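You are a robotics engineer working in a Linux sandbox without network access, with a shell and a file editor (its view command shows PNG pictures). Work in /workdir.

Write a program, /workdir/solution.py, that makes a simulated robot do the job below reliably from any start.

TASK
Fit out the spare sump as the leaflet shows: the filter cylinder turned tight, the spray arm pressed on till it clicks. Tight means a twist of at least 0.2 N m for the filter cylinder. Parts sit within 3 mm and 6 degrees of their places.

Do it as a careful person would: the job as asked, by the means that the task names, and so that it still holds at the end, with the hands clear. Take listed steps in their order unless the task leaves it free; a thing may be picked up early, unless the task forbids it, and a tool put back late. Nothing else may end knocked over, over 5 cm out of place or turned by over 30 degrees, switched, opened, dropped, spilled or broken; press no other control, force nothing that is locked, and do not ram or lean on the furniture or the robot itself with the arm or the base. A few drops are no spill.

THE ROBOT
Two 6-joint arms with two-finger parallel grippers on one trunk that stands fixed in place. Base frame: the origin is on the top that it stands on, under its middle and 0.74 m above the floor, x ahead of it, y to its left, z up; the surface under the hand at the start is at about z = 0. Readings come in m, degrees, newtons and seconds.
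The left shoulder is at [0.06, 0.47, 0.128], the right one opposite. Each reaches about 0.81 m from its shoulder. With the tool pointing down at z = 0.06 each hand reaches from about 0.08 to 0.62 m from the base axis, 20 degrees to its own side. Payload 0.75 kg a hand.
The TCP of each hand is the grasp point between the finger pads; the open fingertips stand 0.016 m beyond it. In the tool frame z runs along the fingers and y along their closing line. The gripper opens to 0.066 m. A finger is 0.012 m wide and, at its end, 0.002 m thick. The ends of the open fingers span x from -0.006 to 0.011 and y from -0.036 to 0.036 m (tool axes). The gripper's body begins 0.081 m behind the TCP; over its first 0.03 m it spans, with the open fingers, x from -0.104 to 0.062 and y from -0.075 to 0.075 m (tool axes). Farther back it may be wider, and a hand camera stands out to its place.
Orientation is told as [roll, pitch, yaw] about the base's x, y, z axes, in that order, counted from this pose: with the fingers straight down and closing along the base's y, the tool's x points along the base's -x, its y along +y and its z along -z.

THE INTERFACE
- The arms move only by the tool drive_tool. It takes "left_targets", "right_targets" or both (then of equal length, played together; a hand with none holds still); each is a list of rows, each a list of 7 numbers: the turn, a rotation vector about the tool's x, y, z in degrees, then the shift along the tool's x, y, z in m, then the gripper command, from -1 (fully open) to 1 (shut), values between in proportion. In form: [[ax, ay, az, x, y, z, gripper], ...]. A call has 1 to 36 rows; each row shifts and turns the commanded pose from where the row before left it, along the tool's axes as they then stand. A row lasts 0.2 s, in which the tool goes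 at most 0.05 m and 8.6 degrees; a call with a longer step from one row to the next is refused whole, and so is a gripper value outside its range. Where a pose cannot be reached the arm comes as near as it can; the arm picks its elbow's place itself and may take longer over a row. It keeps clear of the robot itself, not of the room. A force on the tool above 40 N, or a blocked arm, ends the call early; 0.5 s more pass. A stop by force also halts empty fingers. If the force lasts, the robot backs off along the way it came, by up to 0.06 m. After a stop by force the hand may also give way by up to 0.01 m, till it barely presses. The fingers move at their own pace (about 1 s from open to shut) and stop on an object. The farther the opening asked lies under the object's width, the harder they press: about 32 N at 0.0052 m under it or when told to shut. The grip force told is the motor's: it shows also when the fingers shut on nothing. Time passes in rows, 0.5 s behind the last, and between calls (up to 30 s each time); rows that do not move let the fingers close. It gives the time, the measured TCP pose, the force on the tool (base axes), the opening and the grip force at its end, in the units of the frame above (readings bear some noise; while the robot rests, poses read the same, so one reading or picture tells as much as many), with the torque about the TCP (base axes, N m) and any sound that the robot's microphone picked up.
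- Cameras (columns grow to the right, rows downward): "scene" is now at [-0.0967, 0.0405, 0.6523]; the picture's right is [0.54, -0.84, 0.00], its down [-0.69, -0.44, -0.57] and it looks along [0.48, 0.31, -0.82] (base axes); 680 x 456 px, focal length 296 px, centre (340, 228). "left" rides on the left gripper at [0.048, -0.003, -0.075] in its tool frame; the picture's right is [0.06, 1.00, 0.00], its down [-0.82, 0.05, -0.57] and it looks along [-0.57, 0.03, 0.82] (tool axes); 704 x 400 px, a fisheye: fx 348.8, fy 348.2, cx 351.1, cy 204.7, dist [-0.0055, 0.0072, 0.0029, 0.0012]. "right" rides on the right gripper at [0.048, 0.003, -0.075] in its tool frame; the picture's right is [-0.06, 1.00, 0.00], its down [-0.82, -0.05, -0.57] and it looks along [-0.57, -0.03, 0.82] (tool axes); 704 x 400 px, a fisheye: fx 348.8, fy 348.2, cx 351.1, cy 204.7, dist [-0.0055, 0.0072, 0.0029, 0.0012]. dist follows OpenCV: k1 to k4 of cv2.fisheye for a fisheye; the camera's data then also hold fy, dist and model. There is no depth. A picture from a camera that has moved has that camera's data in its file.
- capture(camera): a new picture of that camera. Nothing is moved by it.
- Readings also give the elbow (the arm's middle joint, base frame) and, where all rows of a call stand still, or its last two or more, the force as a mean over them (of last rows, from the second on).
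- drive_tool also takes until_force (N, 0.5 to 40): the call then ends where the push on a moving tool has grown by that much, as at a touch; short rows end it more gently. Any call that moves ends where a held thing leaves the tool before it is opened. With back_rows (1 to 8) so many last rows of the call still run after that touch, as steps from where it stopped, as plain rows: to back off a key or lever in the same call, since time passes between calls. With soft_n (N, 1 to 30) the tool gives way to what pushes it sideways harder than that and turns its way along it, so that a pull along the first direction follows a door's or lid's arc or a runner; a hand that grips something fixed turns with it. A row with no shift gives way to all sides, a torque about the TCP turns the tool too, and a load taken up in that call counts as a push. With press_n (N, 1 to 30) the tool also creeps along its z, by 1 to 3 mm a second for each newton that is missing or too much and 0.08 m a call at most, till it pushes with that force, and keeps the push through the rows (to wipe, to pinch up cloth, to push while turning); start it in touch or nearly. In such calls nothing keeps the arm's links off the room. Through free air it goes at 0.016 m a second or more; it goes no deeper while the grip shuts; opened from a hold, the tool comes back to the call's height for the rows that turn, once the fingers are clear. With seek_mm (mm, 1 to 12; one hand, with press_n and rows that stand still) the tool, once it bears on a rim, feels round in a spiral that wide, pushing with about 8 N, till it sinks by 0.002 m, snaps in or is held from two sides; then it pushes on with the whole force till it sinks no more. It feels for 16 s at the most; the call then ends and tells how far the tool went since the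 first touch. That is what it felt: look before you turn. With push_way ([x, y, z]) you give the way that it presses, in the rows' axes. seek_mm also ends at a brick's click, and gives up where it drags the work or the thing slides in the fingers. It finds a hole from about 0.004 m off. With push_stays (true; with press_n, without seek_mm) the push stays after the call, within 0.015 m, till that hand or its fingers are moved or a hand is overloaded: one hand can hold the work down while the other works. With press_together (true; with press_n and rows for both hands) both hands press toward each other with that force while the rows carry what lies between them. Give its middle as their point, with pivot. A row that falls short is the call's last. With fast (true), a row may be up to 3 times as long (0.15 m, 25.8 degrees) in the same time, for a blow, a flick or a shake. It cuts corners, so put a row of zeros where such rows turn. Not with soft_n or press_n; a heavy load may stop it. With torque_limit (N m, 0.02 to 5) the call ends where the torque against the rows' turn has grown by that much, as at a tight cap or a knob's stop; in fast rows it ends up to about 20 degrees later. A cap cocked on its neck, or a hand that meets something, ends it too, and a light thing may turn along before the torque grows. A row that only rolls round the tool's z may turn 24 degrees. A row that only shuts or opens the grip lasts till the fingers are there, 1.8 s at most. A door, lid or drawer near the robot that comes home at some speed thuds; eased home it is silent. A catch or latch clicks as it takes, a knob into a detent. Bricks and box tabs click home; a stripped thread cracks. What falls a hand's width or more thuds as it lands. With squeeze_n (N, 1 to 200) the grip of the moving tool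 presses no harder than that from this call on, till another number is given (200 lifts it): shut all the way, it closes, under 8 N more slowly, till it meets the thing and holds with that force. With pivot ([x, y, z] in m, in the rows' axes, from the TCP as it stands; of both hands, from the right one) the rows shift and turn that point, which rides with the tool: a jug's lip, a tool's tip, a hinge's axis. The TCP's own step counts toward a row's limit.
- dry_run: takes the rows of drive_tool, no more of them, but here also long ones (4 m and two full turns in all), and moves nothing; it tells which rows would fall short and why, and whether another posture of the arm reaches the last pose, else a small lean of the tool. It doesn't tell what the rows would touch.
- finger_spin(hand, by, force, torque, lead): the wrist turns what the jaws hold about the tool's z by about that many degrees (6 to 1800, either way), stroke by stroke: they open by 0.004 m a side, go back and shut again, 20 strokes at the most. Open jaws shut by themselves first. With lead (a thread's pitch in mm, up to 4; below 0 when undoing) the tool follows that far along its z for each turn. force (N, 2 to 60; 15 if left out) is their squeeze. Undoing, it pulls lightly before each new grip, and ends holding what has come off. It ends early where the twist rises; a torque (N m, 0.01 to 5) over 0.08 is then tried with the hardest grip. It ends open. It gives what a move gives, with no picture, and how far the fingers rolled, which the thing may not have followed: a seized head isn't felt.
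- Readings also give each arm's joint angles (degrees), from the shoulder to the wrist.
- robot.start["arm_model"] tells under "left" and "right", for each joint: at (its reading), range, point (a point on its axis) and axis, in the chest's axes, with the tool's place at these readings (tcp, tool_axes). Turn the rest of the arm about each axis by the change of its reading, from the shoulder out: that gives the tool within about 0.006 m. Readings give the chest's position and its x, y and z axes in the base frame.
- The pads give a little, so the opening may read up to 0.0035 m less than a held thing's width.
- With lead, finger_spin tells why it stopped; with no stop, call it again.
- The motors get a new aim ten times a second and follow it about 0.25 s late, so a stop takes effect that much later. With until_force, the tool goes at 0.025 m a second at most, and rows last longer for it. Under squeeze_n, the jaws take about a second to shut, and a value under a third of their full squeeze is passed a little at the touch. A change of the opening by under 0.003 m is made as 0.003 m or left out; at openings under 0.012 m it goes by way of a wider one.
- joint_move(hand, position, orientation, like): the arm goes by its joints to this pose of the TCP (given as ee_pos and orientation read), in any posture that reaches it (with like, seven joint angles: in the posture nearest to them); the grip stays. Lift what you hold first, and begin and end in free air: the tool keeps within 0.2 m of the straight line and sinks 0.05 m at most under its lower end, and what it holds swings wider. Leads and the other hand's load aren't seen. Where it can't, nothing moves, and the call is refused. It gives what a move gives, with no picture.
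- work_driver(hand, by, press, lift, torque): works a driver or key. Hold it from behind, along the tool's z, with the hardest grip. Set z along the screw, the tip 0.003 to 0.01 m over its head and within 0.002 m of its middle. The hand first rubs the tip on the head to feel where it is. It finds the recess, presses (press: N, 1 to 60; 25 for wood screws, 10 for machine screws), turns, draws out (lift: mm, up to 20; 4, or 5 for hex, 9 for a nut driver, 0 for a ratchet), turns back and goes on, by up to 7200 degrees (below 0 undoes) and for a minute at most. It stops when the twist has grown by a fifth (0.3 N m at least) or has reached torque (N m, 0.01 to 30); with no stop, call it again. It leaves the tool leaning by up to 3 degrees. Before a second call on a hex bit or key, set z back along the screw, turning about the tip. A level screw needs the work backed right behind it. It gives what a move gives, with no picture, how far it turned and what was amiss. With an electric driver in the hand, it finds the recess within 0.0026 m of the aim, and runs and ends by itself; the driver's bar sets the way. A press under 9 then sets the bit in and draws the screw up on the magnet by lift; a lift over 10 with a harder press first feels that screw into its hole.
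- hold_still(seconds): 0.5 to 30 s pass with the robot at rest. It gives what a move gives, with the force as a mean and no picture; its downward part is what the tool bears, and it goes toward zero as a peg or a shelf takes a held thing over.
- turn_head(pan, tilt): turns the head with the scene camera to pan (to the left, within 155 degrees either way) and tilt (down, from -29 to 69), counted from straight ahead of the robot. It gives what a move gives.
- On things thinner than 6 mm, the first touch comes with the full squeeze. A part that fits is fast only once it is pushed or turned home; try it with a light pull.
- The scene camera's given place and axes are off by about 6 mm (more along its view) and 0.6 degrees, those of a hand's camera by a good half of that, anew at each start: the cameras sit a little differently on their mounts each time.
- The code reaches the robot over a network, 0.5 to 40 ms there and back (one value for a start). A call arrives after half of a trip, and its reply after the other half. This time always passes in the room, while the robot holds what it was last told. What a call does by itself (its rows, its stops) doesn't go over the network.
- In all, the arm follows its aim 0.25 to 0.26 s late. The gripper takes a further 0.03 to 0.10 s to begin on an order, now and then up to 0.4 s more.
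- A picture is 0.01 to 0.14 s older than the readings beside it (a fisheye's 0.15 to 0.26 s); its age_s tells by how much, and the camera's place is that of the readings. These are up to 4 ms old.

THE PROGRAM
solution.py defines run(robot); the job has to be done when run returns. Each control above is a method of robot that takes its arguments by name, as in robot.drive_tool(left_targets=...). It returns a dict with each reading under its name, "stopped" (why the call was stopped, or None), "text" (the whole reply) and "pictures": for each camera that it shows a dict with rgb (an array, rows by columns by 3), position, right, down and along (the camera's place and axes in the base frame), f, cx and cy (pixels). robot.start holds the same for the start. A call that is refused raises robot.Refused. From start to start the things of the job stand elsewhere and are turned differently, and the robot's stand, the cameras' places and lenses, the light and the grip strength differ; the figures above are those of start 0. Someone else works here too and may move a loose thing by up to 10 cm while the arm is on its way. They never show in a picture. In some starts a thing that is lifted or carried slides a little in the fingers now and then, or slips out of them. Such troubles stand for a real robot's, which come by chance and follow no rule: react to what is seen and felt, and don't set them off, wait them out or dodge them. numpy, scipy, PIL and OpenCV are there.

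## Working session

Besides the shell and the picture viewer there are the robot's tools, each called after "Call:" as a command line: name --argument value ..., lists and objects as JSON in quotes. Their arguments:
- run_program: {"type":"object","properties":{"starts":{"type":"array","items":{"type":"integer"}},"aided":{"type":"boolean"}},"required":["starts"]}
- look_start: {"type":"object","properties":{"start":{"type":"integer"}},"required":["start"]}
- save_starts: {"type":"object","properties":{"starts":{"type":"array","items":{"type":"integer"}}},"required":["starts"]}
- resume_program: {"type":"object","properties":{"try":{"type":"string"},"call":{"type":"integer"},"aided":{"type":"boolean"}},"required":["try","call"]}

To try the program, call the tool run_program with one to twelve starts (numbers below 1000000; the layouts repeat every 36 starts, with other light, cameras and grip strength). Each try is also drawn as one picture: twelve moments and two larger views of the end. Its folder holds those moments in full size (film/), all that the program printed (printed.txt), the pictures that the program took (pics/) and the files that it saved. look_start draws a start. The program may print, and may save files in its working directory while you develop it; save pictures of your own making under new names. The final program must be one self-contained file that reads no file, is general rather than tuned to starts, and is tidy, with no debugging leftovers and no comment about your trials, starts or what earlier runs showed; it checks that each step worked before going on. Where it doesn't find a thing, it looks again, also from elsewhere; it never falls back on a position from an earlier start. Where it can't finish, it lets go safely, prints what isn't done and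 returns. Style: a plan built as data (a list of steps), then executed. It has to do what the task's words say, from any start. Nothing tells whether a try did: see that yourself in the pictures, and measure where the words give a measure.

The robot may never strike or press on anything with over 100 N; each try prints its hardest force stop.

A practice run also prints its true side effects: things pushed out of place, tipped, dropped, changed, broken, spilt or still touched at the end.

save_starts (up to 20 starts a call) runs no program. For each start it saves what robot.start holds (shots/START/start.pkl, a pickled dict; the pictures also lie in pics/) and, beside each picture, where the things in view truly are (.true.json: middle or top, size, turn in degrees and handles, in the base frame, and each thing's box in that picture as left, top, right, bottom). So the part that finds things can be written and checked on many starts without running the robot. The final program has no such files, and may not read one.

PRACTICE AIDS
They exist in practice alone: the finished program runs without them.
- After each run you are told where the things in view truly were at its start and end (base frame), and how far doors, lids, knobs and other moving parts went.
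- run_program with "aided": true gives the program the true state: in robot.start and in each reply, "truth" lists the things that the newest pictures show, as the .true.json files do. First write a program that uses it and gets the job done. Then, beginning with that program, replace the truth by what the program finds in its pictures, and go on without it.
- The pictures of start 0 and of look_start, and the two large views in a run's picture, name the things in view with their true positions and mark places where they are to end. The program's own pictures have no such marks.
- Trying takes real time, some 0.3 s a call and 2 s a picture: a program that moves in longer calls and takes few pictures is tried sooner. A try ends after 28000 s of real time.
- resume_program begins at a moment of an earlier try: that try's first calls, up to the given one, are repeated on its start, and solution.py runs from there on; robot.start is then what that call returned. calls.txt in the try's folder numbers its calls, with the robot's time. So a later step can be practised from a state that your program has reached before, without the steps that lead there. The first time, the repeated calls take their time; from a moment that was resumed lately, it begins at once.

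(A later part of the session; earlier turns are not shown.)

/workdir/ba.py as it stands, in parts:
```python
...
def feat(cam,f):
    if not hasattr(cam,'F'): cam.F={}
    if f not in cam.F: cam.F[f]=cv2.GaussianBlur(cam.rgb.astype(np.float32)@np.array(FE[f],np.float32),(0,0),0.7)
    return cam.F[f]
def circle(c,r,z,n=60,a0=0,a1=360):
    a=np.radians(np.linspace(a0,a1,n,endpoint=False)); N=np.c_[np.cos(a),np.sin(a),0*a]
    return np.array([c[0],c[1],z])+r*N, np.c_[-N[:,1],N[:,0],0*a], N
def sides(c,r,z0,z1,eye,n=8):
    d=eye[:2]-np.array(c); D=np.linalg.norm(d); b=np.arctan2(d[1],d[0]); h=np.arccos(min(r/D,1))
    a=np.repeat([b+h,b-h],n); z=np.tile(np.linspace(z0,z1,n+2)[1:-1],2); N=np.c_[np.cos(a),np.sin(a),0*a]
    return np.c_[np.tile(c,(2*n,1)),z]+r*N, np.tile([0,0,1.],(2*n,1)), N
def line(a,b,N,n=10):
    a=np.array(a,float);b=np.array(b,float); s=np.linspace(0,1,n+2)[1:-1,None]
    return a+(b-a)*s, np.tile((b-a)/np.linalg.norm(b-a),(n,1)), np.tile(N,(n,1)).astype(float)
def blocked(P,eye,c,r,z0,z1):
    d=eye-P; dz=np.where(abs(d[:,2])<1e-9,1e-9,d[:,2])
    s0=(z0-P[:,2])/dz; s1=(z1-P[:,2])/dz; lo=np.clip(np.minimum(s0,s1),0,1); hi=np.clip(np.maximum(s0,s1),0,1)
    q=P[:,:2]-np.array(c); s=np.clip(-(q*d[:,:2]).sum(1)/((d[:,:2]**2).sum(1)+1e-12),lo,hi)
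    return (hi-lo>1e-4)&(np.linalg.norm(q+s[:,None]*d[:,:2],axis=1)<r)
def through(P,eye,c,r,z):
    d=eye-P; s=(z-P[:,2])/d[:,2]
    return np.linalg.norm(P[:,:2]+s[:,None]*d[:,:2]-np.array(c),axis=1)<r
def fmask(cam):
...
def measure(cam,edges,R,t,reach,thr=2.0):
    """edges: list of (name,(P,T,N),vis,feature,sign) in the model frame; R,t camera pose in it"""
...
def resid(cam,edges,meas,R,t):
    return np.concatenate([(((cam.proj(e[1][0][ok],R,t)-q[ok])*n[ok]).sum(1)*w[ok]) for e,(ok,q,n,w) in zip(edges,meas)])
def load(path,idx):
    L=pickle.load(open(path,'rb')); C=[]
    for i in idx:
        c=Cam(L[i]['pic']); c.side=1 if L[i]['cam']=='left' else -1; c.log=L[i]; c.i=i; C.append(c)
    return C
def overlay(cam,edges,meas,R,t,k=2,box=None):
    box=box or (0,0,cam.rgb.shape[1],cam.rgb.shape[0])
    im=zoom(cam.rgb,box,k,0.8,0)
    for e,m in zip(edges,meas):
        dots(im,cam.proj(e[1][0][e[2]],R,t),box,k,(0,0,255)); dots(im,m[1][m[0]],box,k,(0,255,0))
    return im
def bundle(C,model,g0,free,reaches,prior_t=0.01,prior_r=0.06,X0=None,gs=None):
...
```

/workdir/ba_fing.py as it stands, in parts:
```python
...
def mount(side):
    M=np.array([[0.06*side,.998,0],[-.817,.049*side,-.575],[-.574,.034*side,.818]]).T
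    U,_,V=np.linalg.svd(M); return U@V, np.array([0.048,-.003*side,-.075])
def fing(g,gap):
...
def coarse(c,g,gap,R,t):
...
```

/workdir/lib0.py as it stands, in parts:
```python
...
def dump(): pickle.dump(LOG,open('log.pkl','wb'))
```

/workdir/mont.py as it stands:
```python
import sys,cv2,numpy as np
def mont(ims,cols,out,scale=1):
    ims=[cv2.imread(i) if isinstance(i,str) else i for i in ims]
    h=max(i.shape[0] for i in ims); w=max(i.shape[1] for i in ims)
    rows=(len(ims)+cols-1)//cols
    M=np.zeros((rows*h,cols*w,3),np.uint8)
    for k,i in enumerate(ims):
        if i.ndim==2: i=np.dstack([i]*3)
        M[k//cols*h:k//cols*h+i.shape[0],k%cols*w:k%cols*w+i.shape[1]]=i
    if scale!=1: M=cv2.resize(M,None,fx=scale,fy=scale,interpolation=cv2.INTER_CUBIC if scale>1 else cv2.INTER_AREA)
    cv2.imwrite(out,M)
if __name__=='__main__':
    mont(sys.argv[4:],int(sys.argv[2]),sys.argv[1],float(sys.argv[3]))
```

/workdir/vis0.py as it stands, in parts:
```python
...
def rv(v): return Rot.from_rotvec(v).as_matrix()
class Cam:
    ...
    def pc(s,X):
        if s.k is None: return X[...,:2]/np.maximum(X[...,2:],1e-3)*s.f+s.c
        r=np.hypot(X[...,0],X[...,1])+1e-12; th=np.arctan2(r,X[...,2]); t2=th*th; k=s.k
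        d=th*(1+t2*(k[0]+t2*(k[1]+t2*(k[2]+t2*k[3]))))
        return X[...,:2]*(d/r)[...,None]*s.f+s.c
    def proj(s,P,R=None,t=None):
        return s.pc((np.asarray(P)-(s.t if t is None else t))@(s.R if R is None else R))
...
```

```bash
cd /workdir; cat > ba_all.py <<'E'
from ba import *
import ba_fing
from ba_fing import fing,mount,coarse
GF={'bx': 0.0085, 'by': 0.0017, 'tz': 0.016, 'cx': 0.0084, 'cy': 0.0001, 'dx': -0.0015, 'ax': 0.0157, 'ay': 0.0172, 'ex': -0.0179, 'ey': 0.0046}
def calib(c,gap):
    R,t=mount(c.side); c.M=np.zeros(c.rgb.shape[:2],np.uint8); x=np.zeros(6); x[3:],_=coarse(c,GF,gap,R,t); E=fing(GF,gap)
    for reach in (5,3,2):
        m=measure(c,E,rv(x[:3])@R,t+x[3:],reach)
        x=least_squares(lambda x:np.r_[resid(c,E,m,rv(x[:3])@R,t+x[3:])/.3,x[:3]/.006,x[3:]/.0035],x,loss='cauchy',x_scale=.001).x
    return rv(x[:3])@R,t+x[3:]
HULLS=[np.array([[.0085,0,.016],[.0085,.0017,.016],[-.0015,0,.016],[.0187,.024,-.035],[-.030,.008,-.064],[.0,.04,-.06]]),
       np.array([[.027,.005,-.036],[.027,.030,-.036],[.031,.005,-.045],[.031,.030,-.045],[.02,.032,-.03],[.02,.004,-.03],[.03,.004,-.07],[.03,.04,-.07],[0,.04,-.07],[0,.005,-.07]])]
def setmask(c,Rm,tm,gap,pad=4):
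    M=np.zeros(c.rgb.shape[:2],np.uint8)
    for s in (1,-1):
        for Hh in HULLS:
            P=(Hh+[0,gap/2,0])*[1,s,1]; w=np.linspace(0,1,7)[:,None,None,None]; P=(P[:,None]*w+P[None]*(1-w))
            uv=c.proj(P.reshape(7,-1,3),Rm,tm)
            for k in range(uv.shape[1]): cv2.polylines(M,[uv[:,k].round().astype(np.int32)],False,1,1)
    cs,_=cv2.findContours(cv2.copyMakeBorder(M,0,1,0,0,cv2.BORDER_CONSTANT,value=0),cv2.RETR_EXTERNAL,cv2.CHAIN_APPROX_NONE)
    M=cv2.morphologyEx(M,cv2.MORPH_CLOSE,np.ones((45,45),np.uint8))
    M=cv2.dilate(M,np.ones((2*pad+1,2*pad+1),np.uint8)); M[:3]=M[-3:]=1;M[:,:3]=M[:,-3:]=1
    c.M=M
ON=set('sump screen ring cyl arm basket'.split())
def model(g,eye):
    c=np.array((g['x'],g['y'])); u=np.array([-np.sin(g['a']),np.cos(g['a'])]); h=c+u*g['hy']; s=c+u*g['sy']
    sc=np.array((g['fx'],g['fy'])); fu=np.array([np.cos(g['fa']),np.sin(g['fa'])]); fh=sc+fu*g['fhy']; fc=sc-fu*g['fcy']
    cy=np.array((g['cx'],g['cy'])); rg=np.array((g['rx'],g['ry'])); b=np.array((g['bx'],g['by'])); ar=np.array((g['ax'],g['ay']))
    solids={'s1':(s,g['r1']+.001,g['zf'],g['z1']),'s2':(s,g['r2']+.001,g['z1'],g['z2']),'dish':(c,g['ro']+.002,0,g['zr']),'collar':(fc,g['fro']+.001,0.002,.021),'cyl':(cy,.03,0,.067)}
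    def vis(P,*skip):
        v=np.ones(len(P),bool)
        for k,a in solids.items():
            if k not in skip: v&=~blocked(P,eye,*a)
        return v
    def far(e,m=0.0): 
        d=eye-e[0]; return (d*e[2]).sum(1)<-m*np.linalg.norm(d,axis=1)
    def near(e,m=0.0):
        d=eye-e[0]; return (d*e[2]).sum(1)>m*np.linalg.norm(d,axis=1)
    E=[]
    def add(n,e,v,f,sg): E.append((n,e,v,f,sg))
    e=circle(c,g['ro'],g['zr'],120); add('rim',e,vis(e[0],'dish')&far(e),'B',-1)
    e=circle(c,g['rg'],g['zg'],120); add('groove',e,vis(e[0],'dish')&through(e[0],eye,c,g['rg']-.0015,g['zr']),'L',2)
    e=circle(h,g['rh'],g['zf'],60); add('hole',e,vis(e[0],'dish'),'L',1)
    e=circle(h,g['rh'],g['zb'],60); add('holeb',e,vis(e[0],'dish')&through(e[0],eye,h,g['rh']-.002,g['zf']),'L',1)
    e=circle(s,g['rd'],g['z2'],30); add('disc',e,np.ones(30,bool),'L',1)
    e=circle(s,g['r1'],g['z1'],30); add('step',e,~blocked(e[0],eye,s,g['r2']+.001,g['z1'],g['z2']),'L',0)
    e=sides(s,g['r1'],g['zf'],g['z1'],eye); add('s1',e,np.ones(16,bool),'L',0)
    e=sides(s,g['r2'],g['z1']+.005,g['z2'],eye); add('s2',e,np.ones(16,bool),'L',0)
    e=circle(sc,.088,.001,90); add('frim',e,vis(e[0]),'r',1)
    e=circle(sc,g['fri'],g['fz'],90); add('frimi',e,vis(e[0]),'b',-1)
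    e=circle(fh,g['frh'],.001,40); add('fhole',e,vis(e[0]),'B',1)
    e=circle(fc,g['fro'],.021,40); add('fcol',e,vis(e[0],'collar')&far(e),'L',1)
    e=sides(fc,g['fro'],.004,.021,eye,4); add('fcols',e,vis(e[0],'collar'),'L',1)
    e=circle(fc,g['frc'],.021,40); add('fcoli',e,vis(e[0],'collar')&far(e),'L',0)
    e=circle(rg,.019,.012,30); add('ring',e,vis(e[0])&far(e),'r',1)
    e=circle(rg,.019,0,30); add('ringb',e,vis(e[0])&near(e),'r',1)
    e=circle(rg,g['rri'],.012,30); add('ringi',e,vis(e[0])&near(e,.1),'r',-1)
    e=circle(cy,g['cro'],.067,40); add('cyl',e,vis(e[0],'cyl')&far(e),'B',-1)
    e=circle(cy,g['cro'],g['czc'],40); add('cylc',e,vis(e[0],'cyl')&near(e,.1),'B',-1)
    e=circle(cy,g['cri'],.067,40); add('cyli',e,vis(e[0],'cyl')&near(e,.1),'B',1)
    e=circle(cy,g['cri'],g['czi'],40); add('cylj',e,vis(e[0],'cyl')&through(e[0],eye,cy,g['cri']-.002,.067),'B',1)
    e=circle(cy,g['crb'],0,40); add('cylb',e,vis(e[0],'cyl')&near(e,.1)&~blocked(e[0],eye,cy,.031,.05,.067),'r',1)
    e=circle(b,.026,g['bz'],40); add('bas',e,vis(e[0])&far(e),'b',-1)
    e=circle(ar,.025,g['az'],40); au=np.array([np.cos(g['aa']),np.sin(g['aa'])]); av=np.array([-au[1],au[0]]); add('hub',e,vis(e[0])&far(e)&(abs(e[2][:,:2]@av)>.8),'B',-1)
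    for k in range(4):
        for sg in (1,-1):
            e=circle(ar+sg*au*g[f'n{k}']+av*g[f'm{k}{sg}'],g['nr'],g['nz'],8); add('noz',e,vis(e[0]),'B',-1)
    return E
g0=dict(x=0.329,y=-0.06,a=0.03,hy=-0.042,sy=0.04,ro=0.098,rg=0.0915,zg=0.065,zr=0.072,zf=0.064,rh=0.0272,zb=0.011,r1=0.016,r2=0.011,rd=0.0075,z1=0.111,z2=0.141,
 fx=.282,fy=.163,fa=np.radians(165),fhy=.041,fcy=.04,fro=.022,frc=.0175,frh=.027,fri=.084,fz=.002,rx=.41,ry=-.323,rri=.012,cx=.448,cy=-.149,cro=.0295,cri=.023,czc=.051,czi=.051,crb=.025,bx=.122,by=-.317,bz=.04,ax=.228,ay=-.214,aa=np.radians(-3),az=.026,nr=.004,nz=.02)
for k in range(4):
    g0[f'n{k}']=.045+.027*k
    for sg in (1,-1): g0[f'm{k}{sg}']=0.0
def prep(path,idx):
    C=load(path,idx); mt={}
    for c in C:
        if c.k is None: continue
        if c.side not in mt: mt[c.side]=calib(c,.066)
        c.mt=mt[c.side]; setmask(c,*c.mt,.066)
    return C
def align(c,g,x0=np.zeros(6)):
    """coarse search of the camera's turn and distance"""
    R,t=rv(x0[:3])@c.R,c.t+x0[3:]; E=model(g,t); M=fmask(c); H,W=M.shape
    A=np.radians(np.arange(-6,6.1,.4)); G=np.stack(np.meshgrid(A,A,[0]),-1).reshape(-1,3); best=(-1e9,)
    Rs=R@Rot.from_rotvec(G).as_matrix()
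    for dz in (-.012,-.006,0,.006,.012):
      for ro in (-.04,-.02,0,.02,.04):
        tt=t+R[:,2]*dz; RR=Rs@rv([0,0,ro]); sc=0
        for n_,(P,T,N),v,f,sg in E:
            if sg not in (1,-1) or not v.any(): continue
            P,T,N=P[v][::3],T[v][::3],N[v][::3]; uv=c.proj(P,R,t); tn=c.proj(P+1e-4*T,R,t)-uv; tn/=np.linalg.norm(tn,axis=1,keepdims=True)
            n=np.c_[-tn[:,1],tn[:,0]]; n*=np.sign(((c.proj(P+1e-4*N,R,t)-uv)*n).sum(1))[:,None]
            k=(uv[:,0]>-30)&(uv[:,0]<W+30)&(uv[:,1]>-30)&(uv[:,1]<H+30)
            if not k.any(): continue
            uv=c.pc(np.einsum('pi,gij->gpj',P[k]-tt,RR)); F=feat(c,f); n=n[k]
            def at(F,q): q=np.clip(q.round().astype(int),0,[W-1,H-1]); return F[q[...,1],q[...,0]]
            sc=sc+(np.clip(sg*(at(F,uv+3*n)-at(F,uv-3*n))/20,-.5,1)*(1-at(M,uv))).sum(1)
        if sc.max()>best[0]: best=(sc.max(),RR[sc.argmax()],tt)
    return np.r_[Rot.from_matrix(best[1]@c.R.T).as_rotvec(),best[2]-c.t]
if __name__=='__main__':
    C=prep('runs/005_start1/log.pkl',[0,1,2,3,4,5,6,7,8,9,10,16,18,19,21,22,24,25,26,28,30])
    X=np.array([align(c,g0) for c in C])
    fixed='fx fy rx ry cx cy bx by ax ay'.split()
    g,X,ims=bundle(C,model,g0,[k for k in g0 if k not in fixed],[(8,0),(8,1),(6,1),(4,1),(3,1),(2,1),(2,1)],X0=X)
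    pickle.dump((g,X,ims),open('all_ba.pkl','wb'))
    mont([ims[i] for i in (0,5,6,9,11,12,13,14,16,17,18,20)],3,'v/a.png',0.9)
E
time python3 ba_all.py
```

```text
x=0.3198(0.06) y=-0.0652(0.05) a=-0.0015(0.52) hy=-0.0399(0.04) sy=0.0404(0.06) ro=0.0960(0.06) rg=0.0888(0.08) zg=0.0734(0.16) zr=0.0784(0.13) zf=0.0715(0.14) rh=0.0266(0.02) zb=0.0217(0.22) r1=0.0154(0.04) r2=0.0110(0.04) rd=0.0074(0.02) z1=0.1156(0.18) z2=0.1445(0.13) fa=2.8802(1.61) fhy=0.0399(0.09) fcy=0.0426(0.09) fro=0.0201(0.06) frc=0.0197(0.07) frh=0.0263(0.06) fri=0.0829(0.04) fz=0.0008(0.06) rri=0.0119(0.16) cro=0.0290(0.05) cri=0.0226(0.06) czc=0.0505(0.16) czi=0.0517(0.15) crb=0.0258(0.10) bz=0.0403(0.28) aa=-0.0530(9.52) az=0.0207(0.24) nr=0.0044(0.04) nz=0.0166(0.18) n0=0.0450(0.11) m01=0.0039(0.45) m0-1=-0.0045(0.45) n1=0.0719(0.12) m11=-0.0040(0.70) m1-1=0.0035(0.71) n2=0.0979(0.13) m21=0.0031(0.94) m2-1=-0.0039(0.96) n3=0.1239(0.14) m31=-0.0019(1.19) m3-1=-0.0066(1.21)
0 rot [ 0.66 -0.34 -0.65] t [-0.3  4.3  0.3] n 740 med 0.19
1 rot [ 0.37 -0.49 -0.67] t [1.4 5.6 1.3] n 742 med 0.17
2 rot [ 0.8   0.03 -0.64] t [-1.3  3.4  0.3] n 740 med 0.17
3 rot [ 0.53 -0.34 -0.79] t [-0.9  4.2  0.9] n 747 med 0.17
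4 rot [ 0.81 -0.31 -0.4 ] t [0.3 3.8 0.1] n 744 med 0.2
5 rot [ 2.43  2.44 -1.26] t [-3.3 -4.  13.8] n 586 med 0.15
6 rot [ 2.46  2.32 -1.71] t [-6.6  6.3 17.3] n 462 med 0.23
7 rot [2.61 2.28 0.01] t [-3.3  1.6  6.7] n 430 med 0.15
8 rot [ 2.53  2.14 -2.65] t [-6.4 -2.   6.3] n 403 med 0.15
9 rot [ 2.65  2.03 -2.45] t [-4.2 -5.8  3.7] n 530 med 0.15
10 rot [ 2.73  0.97 -1.7 ] t [-0.5 -7.9  5.7] n 475 med 0.19
16 rot [ 2.58 -0.79 -2.  ] t [-7.5  3.  12.5] n 50 med 0.09
18 rot [ 2.14  3.18 -3.09] t [-0.4  0.1 14.2] n 163 med 0.34
19 rot [ 7.16 -1.35  3.3 ] t [ -6.  -10.5   4. ] n 36 med 0.39
21 rot [ 2.74  3.24 -0.33] t [ 5.4 -6.3 13.1] n 68 med 0.49
22 rot [ 2.12  2.82 -1.98] t [-2.3  3.5  7.8] n 42 med 0.12
24 rot [ 0.3  -2.27 -2.37] t [ 2.4  2.4 -4. ] n 181 med 0.15
25 rot [1.45 0.1  2.55] t [ 5.3 -8.7 -2.9] n 129 med 0.29
26 rot [ 0.48  1.3  -2.17] t [ 7.2 -5.7 -5.8] n 97 med 0.2
28 rot [ 0.2  -1.6  -1.52] t [ -2.9  -7.8 -11.4] n 327 med 0.18
30 rot [ 0.13 -1.3  -1.3 ] t [ -3.1  -8.1 -10.9] n 333 med 0.19
real	3m44.285s
user	3m44.310s
sys	0m0.184s
```

View /workdir/v/a.png

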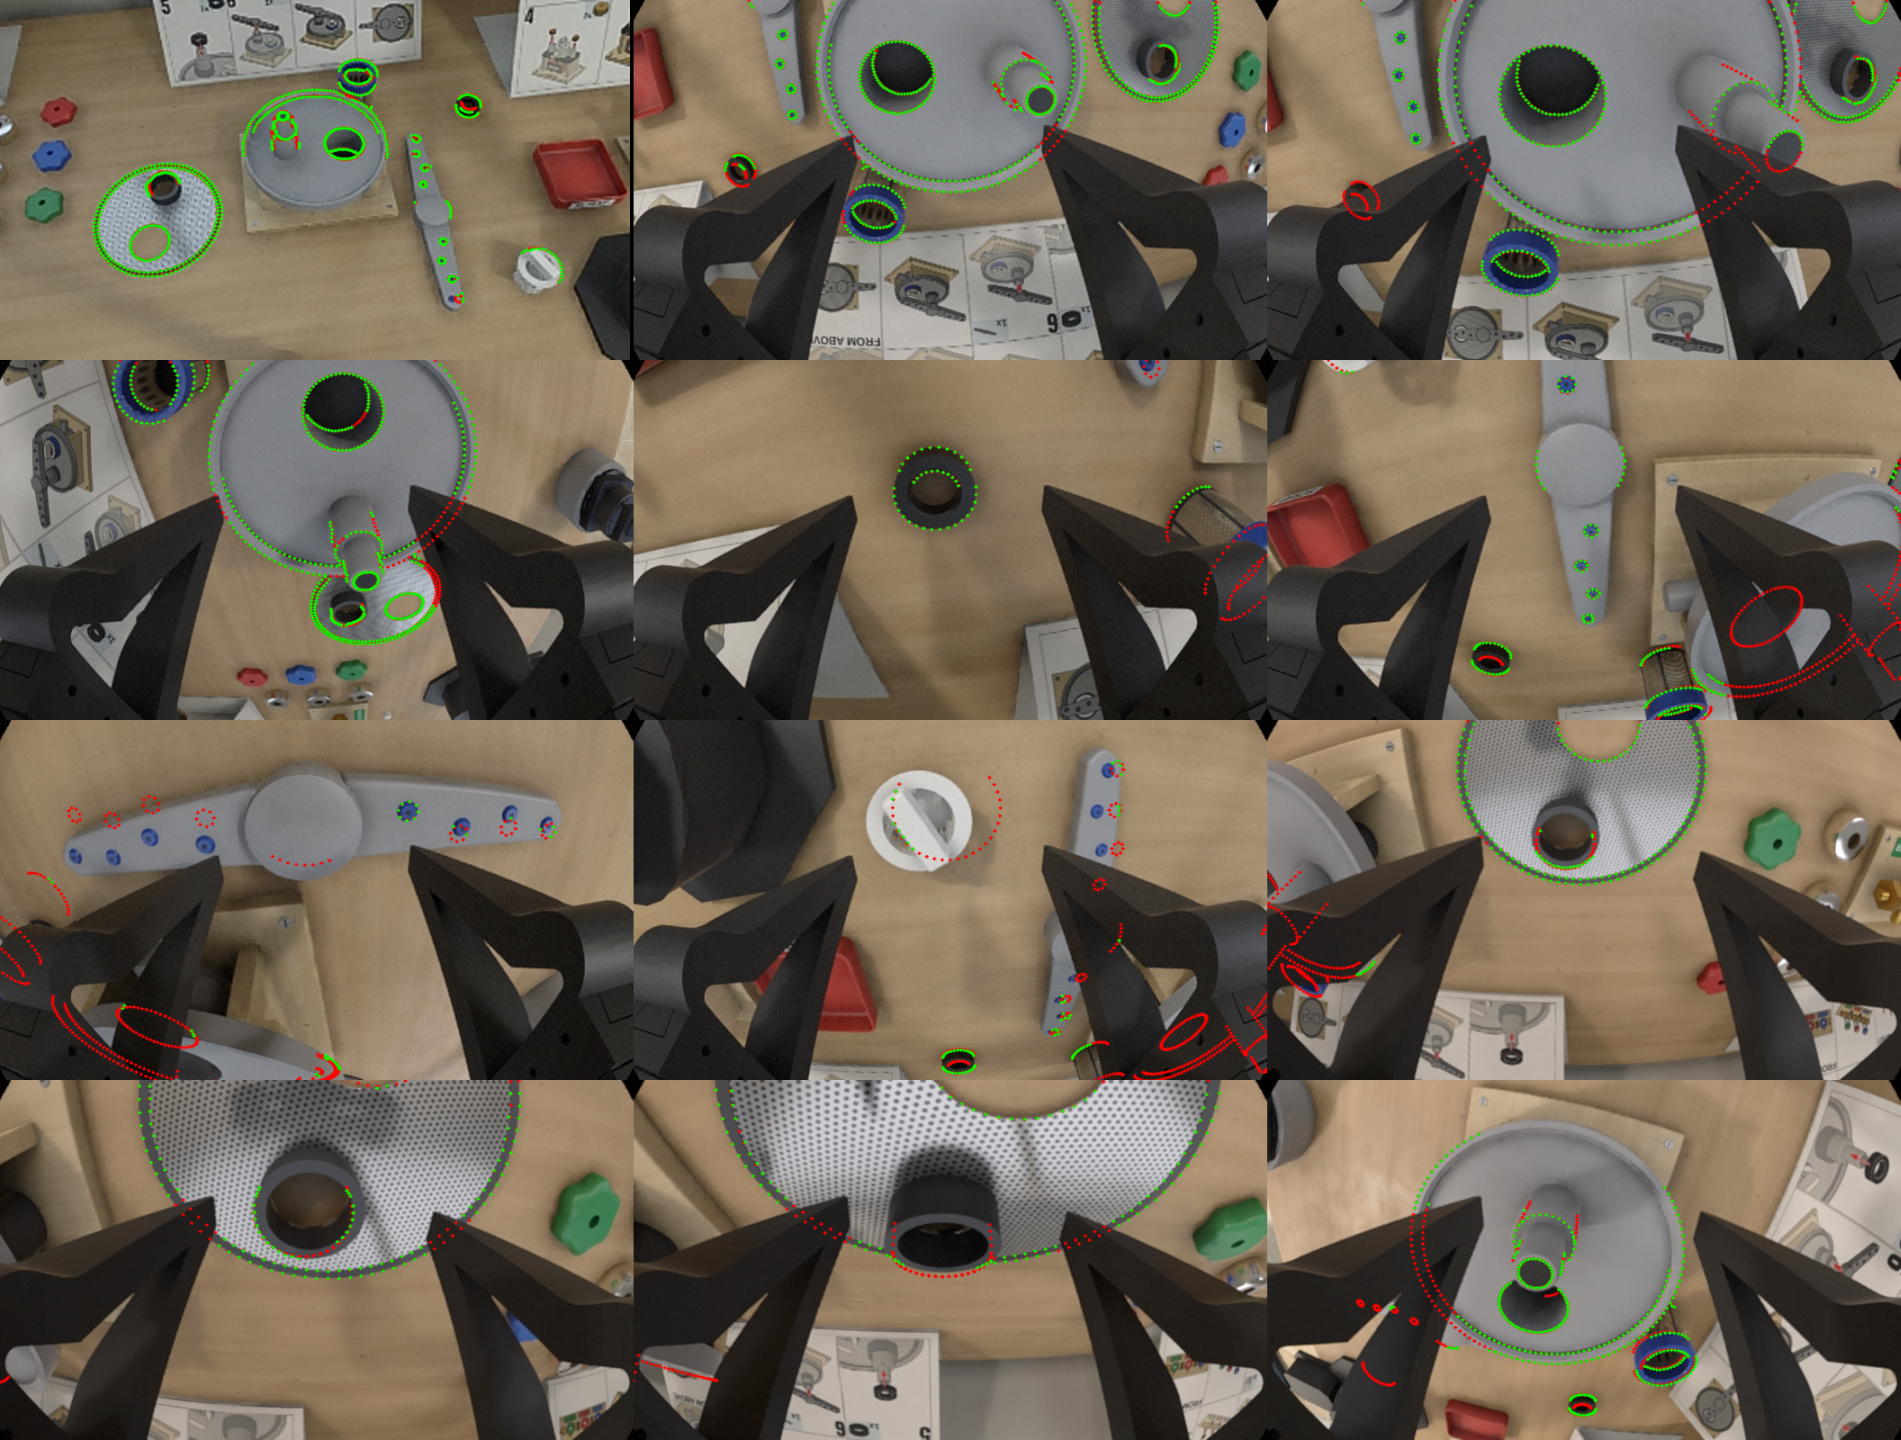

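```bash
cd /workdir; cat > ba2.py <<'E'
from ba_all import *
g1,X1,_=pickle.load(open('all_ba.pkl','rb'))
order=[0,1,2,3,4,5,6,7,8,9,10,16,18,19,21,22,24,25,26,28,30]
def far(e,eye,m=0.0):
    d=eye-e[0]; return (d*e[2]).sum(1)<-m*np.linalg.norm(d,axis=1)
def near(e,eye,m=0.0):
    d=eye-e[0]; return (d*e[2]).sum(1)>m*np.linalg.norm(d,axis=1)
def scr(g,eye):
    sc=np.array((.282,.163)); fu=np.array([np.cos(np.radians(165)),np.sin(np.radians(165))]); fh=sc+fu*g['fhy']; fc=sc-fu*g['fcy']; E=[]
    vis=lambda P:~blocked(P,eye,fc,g['fro']+.001,.002,.021)
    e=circle(sc,.088,.001,120); E.append(('frim',e,vis(e[0]),'r',1))
    e=circle(sc,g['fri'],g['fz'],120); E.append(('frimi',e,vis(e[0]),'b',-1))
    e=circle(fh,g['frh'],.001,40); E.append(('fhole',e,vis(e[0]),'B',1))
    e=circle(fc,g['fro'],g['zc'],40); E.append(('fcol',e,far(e,eye),'L',1))
    e=sides(fc,g['fro'],.004,.021,eye,4); E.append(('fcols',e,np.ones(8,bool),'L',1))
    e=circle(fc,g['frc'],g['zc'],40); E.append(('fcoli',e,far(e,eye),'L',1))
    e=circle(fc,g['fro'],g['zc'],40); E.append(('fcoln',e,near(e,eye,.2),'L',-1))
    return E
def arm(g,eye):
    ar=np.array((.228,-.214)); E=[]; au=np.array([np.cos(np.radians(-3)),np.sin(np.radians(-3))]); av=np.array([-au[1],au[0]])
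    e=circle(ar,.025,g['az'],40); E.append(('hub',e,far(e,eye)&(abs(e[2][:,:2]@av)>.75),'B',-1))
    e=circle(ar,.025,g['az'],40); E.append(('hub',e,(abs(e[2][:,:2]@av)<.6),'L',-1))
    e=circle(ar,.025,g['ab'],40); E.append(('hub',e,near(e,eye,.1)&(abs(e[2][:,:2]@av)>.75),'B',-1))
    for k in range(4):
        for sg in (1,-1):
            e=circle(ar+sg*(au*g[f'n{k}']+av*g[f'm{k}']),g['nr'],g['nz'],8); E.append(('noz',e,np.ones(8,bool),'B',-1))
    for sg in (1,-1):
        for s2 in (1,-1):
            e=line(np.r_[ar+sg*au*.03+s2*av*g['w0'],g['wz']],np.r_[ar+sg*au*.12+s2*av*g['w1'],g['wz']],np.r_[s2*av,0],12); E.append(('side',e,far(e,eye,-.05),'B',-1))
    return E
def bas(g,eye):
    b=np.array((.122,-.317)); E=[]; u=np.array([np.cos(g['a']),np.sin(g['a']),0]); v=np.array([-u[1],u[0],0]); B=np.r_[b,0]; Z=np.array([0,0,1])
    e=circle(b,.026,g['bz'],60); E.append(('bas',e,far(e,eye)&(abs(e[2]@u)<.85),'b',-1))
    e=circle(b,.026,g['bz']-.002,60); E.append(('bas',e,near(e,eye),'b',-1))
    e=circle(b,g['ri'],g['bz'],60); E.append(('basi',e,near(e,eye,.1)&(abs(e[2]@u)<.7),'b',1))
    e=circle(b,g['rb'],0,60); E.append(('basb',e,near(e,eye,.1)&~blocked(e[0],eye,b,.027,.036,.04),'b',-1))
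    for s in (1,-1):
        e=line(B+u*g['l']+s*v*g['w']+Z*.055,B-u*g['l']+s*v*g['w']+Z*.055,s*v,12); E.append(('bar',e,np.ones(12,bool),'b',0))
        e=line(B+s*u*g['l']+v*g['w']+Z*.055,B+s*u*g['l']-v*g['w']+Z*.055,s*u,4); E.append(('bar',e,np.ones(4,bool),'b',0))
    return E
def seed(C,P,pts,rot):
    X=[]
    for c in C:
        if c.i in pts:
            PP,uv=zip(*[(p,q) for p,q in zip(P,pts[c.i]) if q is not None])
            X.append(least_squares(lambda x:np.r_[(c.proj(np.array(PP),rv(x[:3])@c.R,c.t+x[3:])-uv).ravel(),(x[:3]-np.radians(rot))/.01,(x[3:]-[0,0,.008*(-c.side)])/.005],np.zeros(6)).x)
        else: X.append(X1[order.index(c.i)])
    return np.array(X)
R_=[(6,0),(6,1),(4,1),(3,1),(2,1),(2,1)]
ims=[]
C=prep('runs/005_start1/log.pkl',[5,9,24,25,26]); g=dict(fhy=.04,fcy=.04,fro=.0225,frc=.0175,frh=.0265,fri=.083,fz=.001,zc=.021)
g,X,im=bundle(C,scr,g,list(g),R_,X0=seed(C,[],{},0)); ims+=im[2:]
C=prep('runs/005_start1/log.pkl',[7,18,19,20]); g=dict(az=.023,ab=0.0,nr=.0044,nz=.017,n0=.045,n1=.072,n2=.098,n3=.124,m0=.004,m1=-.004,m2=.004,m3=-.002,w0=.018,w1=.01,wz=.014)
g,X,im=bundle(C,arm,g,list(g),R_,X0=seed(C,[[.228,-.214,.023],[.273,-.212,.017],[.183,-.216,.017]],{19:[(338,117),(228,139),(453,101)],20:[(318,232),None,(416,183)]},[2.5,2.3,-2])); ims+=im[1:]
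C=prep('runs/005_start1/log.pkl',[21,22,23]); g=dict(bz=.04,ri=.018,rb=.018,l=.022,w=.005,a=np.radians(25))
g,X,im=bundle(C,bas,g,list(g),R_,X0=seed(C,[[.122,-.317,.04]],{21:[(318,112)],22:[(365,180)],23:[(377,243)]},[2.5,2.5,-2]),prior_r=.03); 
for c,x in zip(C,X):
    R,t=rv(x[:3])@c.R,c.t+x[3:]; e=bas(g,t); uv=c.proj([.122,-.317,.03],R,t).astype(int); ims.append(overlay(c,e,measure(c,e,R,t,2),R,t,2.5,(uv[0]-140,uv[1]-80,uv[0]+140,uv[1]+80)))
mont(ims,3,'v/a.png',0.9)
E
time python3 ba2.py
```

```text
fhy=0.0396(0.17) fcy=0.0397(0.12) fro=0.0234(0.04) frc=0.0182(0.04) frh=0.0263(0.11) fri=0.0827(0.07) fz=0.0009(0.09) zc=0.0188(0.08)
5 rot [ 2.33  2.37 -1.43] t [-4.1 -2.6 13.3] n 221 med 0.11
9 rot [ 2.78  1.85 -2.52] t [-5.6 -4.6  1.7] n 268 med 0.17
24 rot [ 0.12 -1.89 -2.02] t [ 4.   2.8 -3.7] n 242 med 0.14
25 rot [ 0.12 -1.82 -2.68] t [-2.7 -2.7 -3. ] n 183 med 0.15
26 rot [ 0.43  1.42 -2.02] t [ 7.6 -5.7 -5.6] n 171 med 0.14
az=0.0186(3.53) ab=-0.0062(3.54) nr=0.0047(0.03) nz=0.0126(3.53) n0=0.0468(0.11) n1=0.0749(0.16) n2=0.1019(0.23) n3=0.1290(0.28) m0=0.0042(0.08) m1=-0.0042(0.10) m2=0.0030(0.11) m3=-0.0023(0.13) w0=0.0187(0.11) w1=0.0131(0.12) wz=0.0109(3.54)
7 rot [ 1.29  2.44 -0.19] t [ 0.6 14.2  9.7] n 94 med 0.15
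18 rot [ 1.87  2.12 -3.3 ] t [-5.   1.4 13.3] n 101 med 0.15
19 rot [ 3.44  1.43 -4.01] t [-6.9 -8.1  4.8] n 112 med 0.14
20 rot [ 2.34 -1.14 -3.87] t [-3.7 -6.3  6.1] n 59 med 0.14
bz=0.0403(0.17) ri=0.0177(0.06) rb=0.0190(0.21) l=0.0199(0.07) w=0.0056(0.04) a=0.4485(8.66)
21 rot [ 1.7   3.5  -2.82] t [ 1.3 12.4 13.4] n 83 med 0.09
22 rot [ 2.2   2.52 -1.81] t [-3.2  3.5  8.1] n 108 med 0.12
23 rot [ 2.73  0.09 -2.18] t [-3.7  2.1 11.7] n 105 med 0.2
real	0m4.815s
user	0m4.810s
sys	0m0.164s
```

View /workdir/v/a.png

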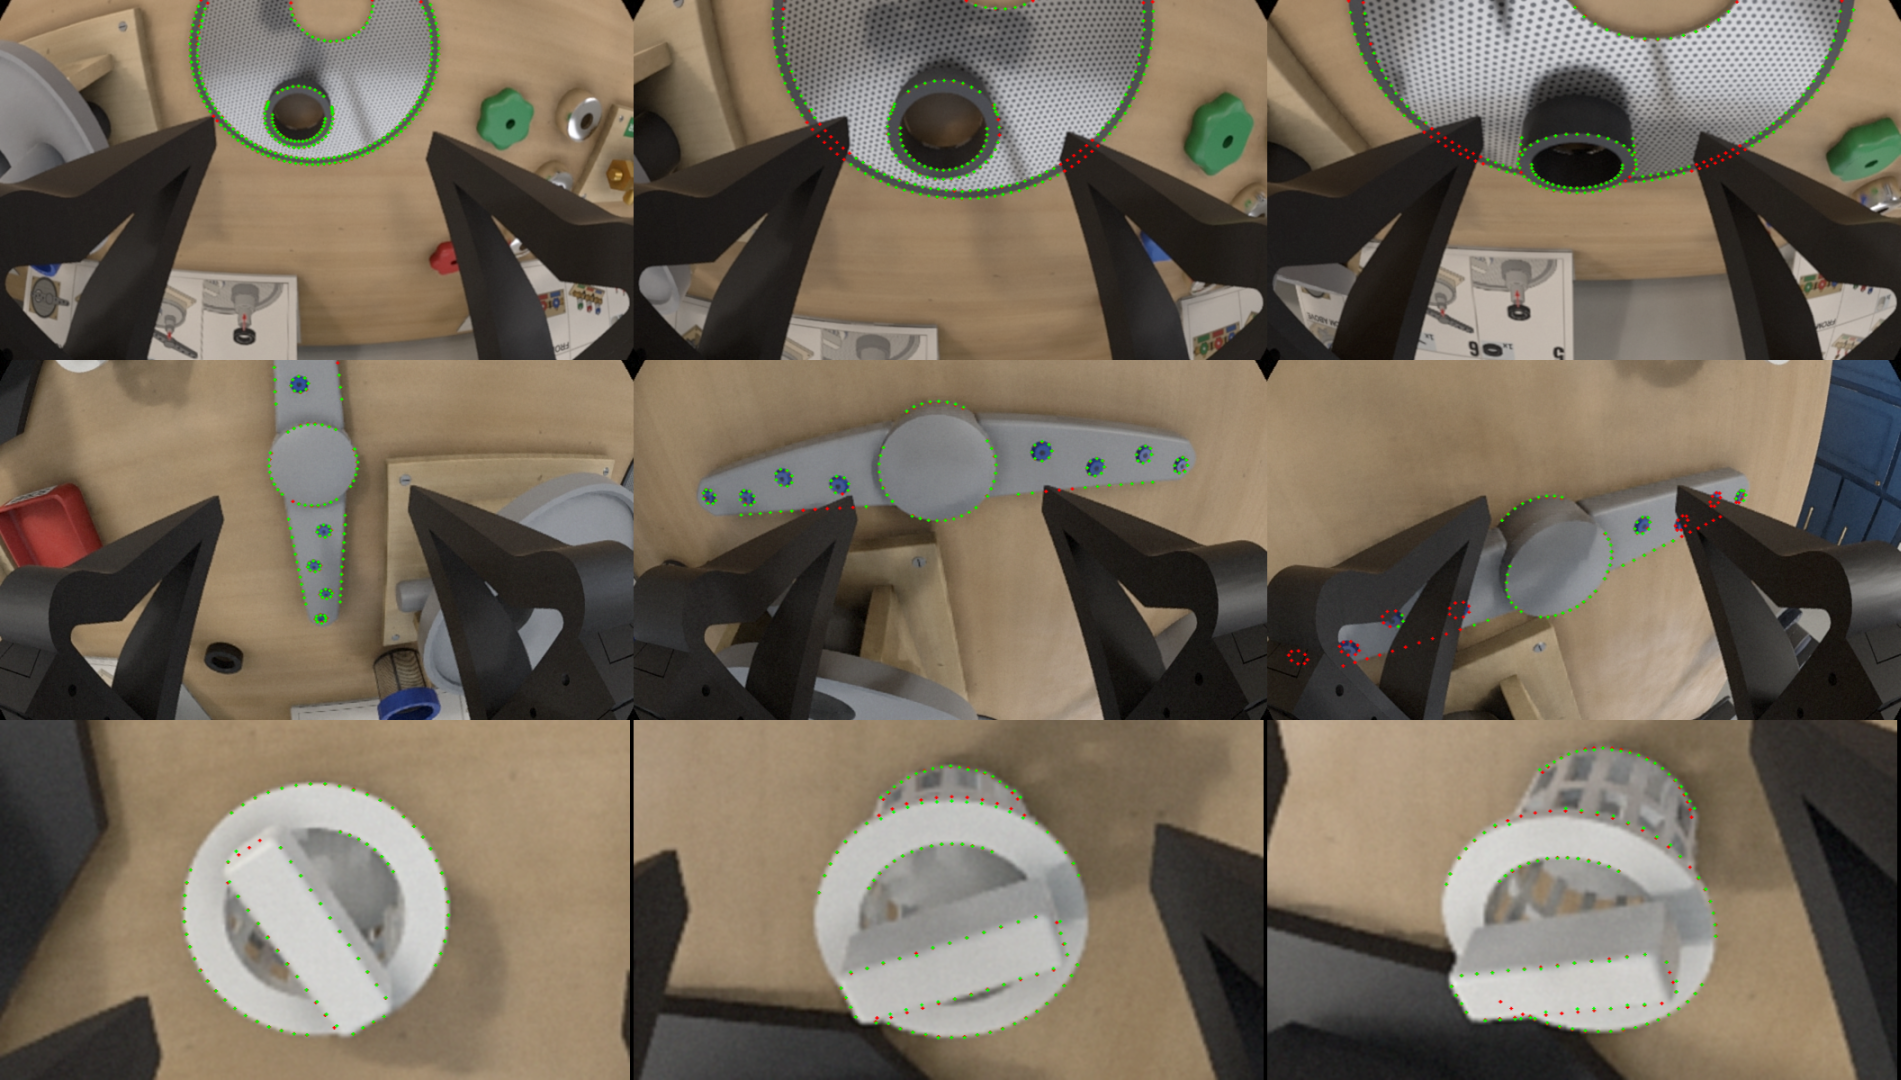

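```bash
cd /workdir; cat > ba3.py <<'E'
exec(open('ba2.py').read().split("R_=[")[0])
import ba_all
def full(g,eye):
    E=[e for e in model(g,eye) if e[0] in 'rim groove hole holeb disc step s1 s2 cyl cylc cyli cylj cylb'.split()]
    c=np.array((g['x'],g['y'])); s=c+[0,g['sy']]
    def add(n,e,v,f,sg): E.append((n,e,v&~blocked(e[0],eye,c,.098,0,.079)&~blocked(e[0],eye,s,.016,.07,.145),f,sg))
    sc=np.array((g['fx'],g['fy'])); fu=np.array([np.cos(g['fa']),np.sin(g['fa'])]); fh=sc+fu*g['fhy']; fc=sc-fu*g['fcy']
    vis=lambda P:~blocked(P,eye,fc,g['fro']+.001,.002,.021)
    e=circle(sc,g['fr'],g['fz'],120); add('frim',e,vis(e[0]),'r',1)
    e=circle(sc,g['fri'],g['fz'],120); add('frimi',e,vis(e[0]),'b',-1)
    e=circle(fh,g['frh'],g['fz'],40); add('fhole',e,vis(e[0]),'B',1)
    e=circle(fc,g['fro'],g['zc'],40); add('fcol',e,far(e,eye),'L',1)
    e=circle(fc,g['frc'],g['zc'],40); add('fcoli',e,far(e,eye),'L',1)
    rg=np.array((g['rx'],g['ry']))
    e=circle(rg,g['rro'],.012,30); add('ring',e,far(e,eye),'r',1)
    e=circle(rg,g['rro'],0,30); add('ringb',e,near(e,eye),'r',1)
    e=circle(rg,g['rri'],.012,30); add('ringi',e,near(e,eye,.1),'r',-1)
    ar=np.array((g['ax'],g['ay'])); au=np.array([np.cos(g['aa']),np.sin(g['aa'])]); av=np.array([-au[1],au[0]])
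    e=circle(ar,g['hr'],g['az'],40); add('hub',e,far(e,eye)&(abs(e[2][:,:2]@av)>.75),'B',-1)
    e=circle(ar,g['hr'],g['az'],40); add('hub',e,(abs(e[2][:,:2]@av)<.6),'L',-1)
    e=circle(ar,g['hr'],0,40); add('hub',e,near(e,eye,.1)&(abs(e[2][:,:2]@av)>.75),'B',-1)
    for k in range(4):
        for sg in (1,-1):
            e=circle(ar+sg*(au*g[f'n{k}']+av*g[f'm{k}']),g['nr'],g['nz'],8); add('noz',e,np.ones(8,bool),'B',-1)
    for sg in (1,-1):
        for s2 in (1,-1):
            e=line(np.r_[ar+sg*au*.03+s2*av*g['w0'],g['wz']],np.r_[ar+sg*au*.12+s2*av*g['w1'],g['wz']],np.r_[s2*av,0],12); add('side',e,far(e,eye,-.05),'B',-1)
    b=np.array((g['bx'],g['by'])); u=np.array([np.cos(g['ba']),np.sin(g['ba']),0]); v=np.array([-u[1],u[0],0]); B=np.r_[b,0]; Z=np.array([0,0,1])
    e=circle(b,g['br'],g['bz'],60); add('bas',e,far(e,eye)&(abs(e[2]@u)<.85),'b',-1)
    e=circle(b,g['br'],g['bz']-.002,60); add('bas',e,near(e,eye),'b',-1)
    e=circle(b,g['bri'],g['bz'],60); add('basi',e,near(e,eye,.1)&(abs(e[2]@u)<.7),'b',1)
    e=circle(b,g['brb'],0,60); add('basb',e,near(e,eye,.1)&~blocked(e[0],eye,b,.027,.036,.04),'b',-1)
    for s_ in (1,-1):
        e=line(B+u*.02+s_*v*g['w']+Z*g['bt'],B-u*.02+s_*v*g['w']+Z*g['bt'],s_*v,12); add('bar',e,np.ones(12,bool),'b',0)
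    return E
g=dict(g1); g.update(fr=.088,fhy=.04,fcy=.04,fro=.0234,frc=.0182,fz=.002,zc=.02,rro=.019,hr=.024,az=.024,nz=.018,n0=.045,n1=.072,n2=.098,n3=.124,m0=.004,m1=-.004,m2=.003,m3=-.002,w0=.018,w1=.0126,wz=.016,br=.026,bz=.04,bri=.0177,brb=.019,w=.0056,bt=.055,ba=.44)
C=prep('runs/005_start1/log.pkl',order); X=X1.copy()
for i,x in {18:[1.87,2.12,-3.3,-5,1.4,13.3],19:[3.44,1.43,-4.01,-6.9,-8.1,4.8],21:[1.7,3.5,-2.82,1.3,12.4,13.4],22:[2.2,2.52,-1.81,-3.2,3.5,8.1],24:[.12,-1.89,-2.02,4,2.8,-3.7],25:[.12,-1.82,-2.68,-2.7,-2.7,-3],26:[.43,1.42,-2.02,7.6,-5.7,-5.6]}.items():
    X[order.index(i)]=np.r_[np.radians(x[:3]),np.array(x[3:])/1e3]
fixed='fx fy rx ry cx cy bx by ax ay'.split()+[k for k in g if k[0]=='m' and len(k)>2]
g,X,ims=bundle(C,full,g,[k for k in g if k not in fixed],[(8,0),(6,0),(4,1),(3,1),(2,1)],X0=X)
pickle.dump((g,X,[(c.i,c.side,c.R,c.t,getattr(c,'mt',None),c.log['last']) for c in C]),open('all_ba3.pkl','wb'))
E
time python3 ba3.py
```

```text
x=0.3199(0.05) y=-0.0651(0.04) a=-0.0024(0.50) hy=-0.0400(0.04) sy=0.0400(0.07) ro=0.0960(0.06) rg=0.0889(0.08) zg=0.0741(0.17) zr=0.0791(0.15) zf=0.0722(0.15) rh=0.0266(0.02) zb=0.0224(0.22) r1=0.0154(0.04) r2=0.0110(0.04) rd=0.0074(0.02) z1=0.1165(0.20) z2=0.1454(0.16) fa=2.8744(1.35) fhy=0.0399(0.08) fcy=0.0400(0.07) fro=0.0234(0.06) frc=0.0182(0.05) frh=0.0264(0.06) fri=0.0831(0.04) fz=0.0025(0.21) rri=0.0121(0.13) cro=0.0292(0.05) cri=0.0224(0.06) czc=0.0514(0.18) czi=0.0526(0.17) crb=0.0257(0.10) bz=0.0409(0.17) aa=-0.0484(0.59) az=0.0227(0.16) nr=0.0044(0.02) nz=0.0171(0.12) n0=0.0449(0.07) n1=0.0718(0.08) n2=0.0977(0.09) n3=0.1237(0.10) fr=0.0886(0.04) zc=0.0205(0.22) rro=0.0185(0.05) hr=0.0240(0.05) m0=0.0040(0.07) m1=-0.0040(0.07) m2=0.0030(0.09) m3=-0.0021(0.10) w0=0.0180(0.09) w1=0.0123(0.11) wz=0.0148(0.20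) br=0.0260(0.04) bri=0.0178(0.06) brb=0.0186(0.11) w=0.0056(0.04) bt=0.0551(0.18) ba=0.4463(3.42)
0 rot [ 0.89 -0.37 -0.58] t [-0.7  1.3  1.2] n 932 med 0.14
1 rot [ 0.62 -0.58 -0.61] t [0.4 2.6 1.6] n 934 med 0.14
2 rot [ 1.    0.02 -0.6 ] t [-1.6  1.1  1.3] n 938 med 0.14
3 rot [ 0.74 -0.36 -0.76] t [-1.1  1.7  1.8] n 937 med 0.14
4 rot [ 1.01 -0.37 -0.35] t [-0.5  1.1  0.9] n 940 med 0.14
5 rot [ 2.61  2.44 -1.31] t [-3.1 -4.7 14.5] n 634 med 0.13
6 rot [ 2.64  2.33 -1.77] t [-6.5  5.8 17.9] n 493 med 0.16
7 rot [2.78 2.34 0.02] t [-3.   0.9  7.5] n 562 med 0.15
8 rot [ 2.69  2.23 -2.61] t [-5.9 -2.7  6.9] n 423 med 0.13
9 rot [ 2.84  2.04 -2.49] t [-4.2 -6.6  4.1] n 560 med 0.12
10 rot [ 2.91  0.99 -1.73] t [-0.4 -8.5  6.1] n 477 med 0.16
16 rot [ 3.57 -2.87 -1.39] t [-10.6  -0.    6.5] n 52 med 0.15
18 rot [ 2.6   2.46 -3.08] t [-1.9 -1.2 11.7] n 219 med 0.27
19 rot [ 2.36  1.46 -3.77] t [-6.1 -3.6  5. ] n 129 med 0.18
21 rot [ 2.01  2.92 -2.96] t [-0.4 11.8 13.9] n 190 med 0.18
22 rot [ 1.67  2.65 -1.85] t [-2.9  4.8  8.1] n 130 med 0.2
24 rot [ 0.05 -2.01 -2.65] t [ 3.2  3.8 -1. ] n 235 med 0.19
25 rot [ 0.11 -1.9  -3.02] t [-3.2 -2.6 -0.6] n 167 med 0.13
26 rot [ 0.47  1.38 -2.29] t [ 7.  -5.6 -3.6] n 152 med 0.14
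28 rot [ 0.38 -1.68 -1.65] t [ -2.7  -8.5 -10.1] n 359 med 0.19
30 rot [ 0.27 -1.26 -1.34] t [-2.8 -8.6 -9.7] n 338 med 0.18
real	3m14.670s
user	3m14.810s
sys	0m0.112s
```

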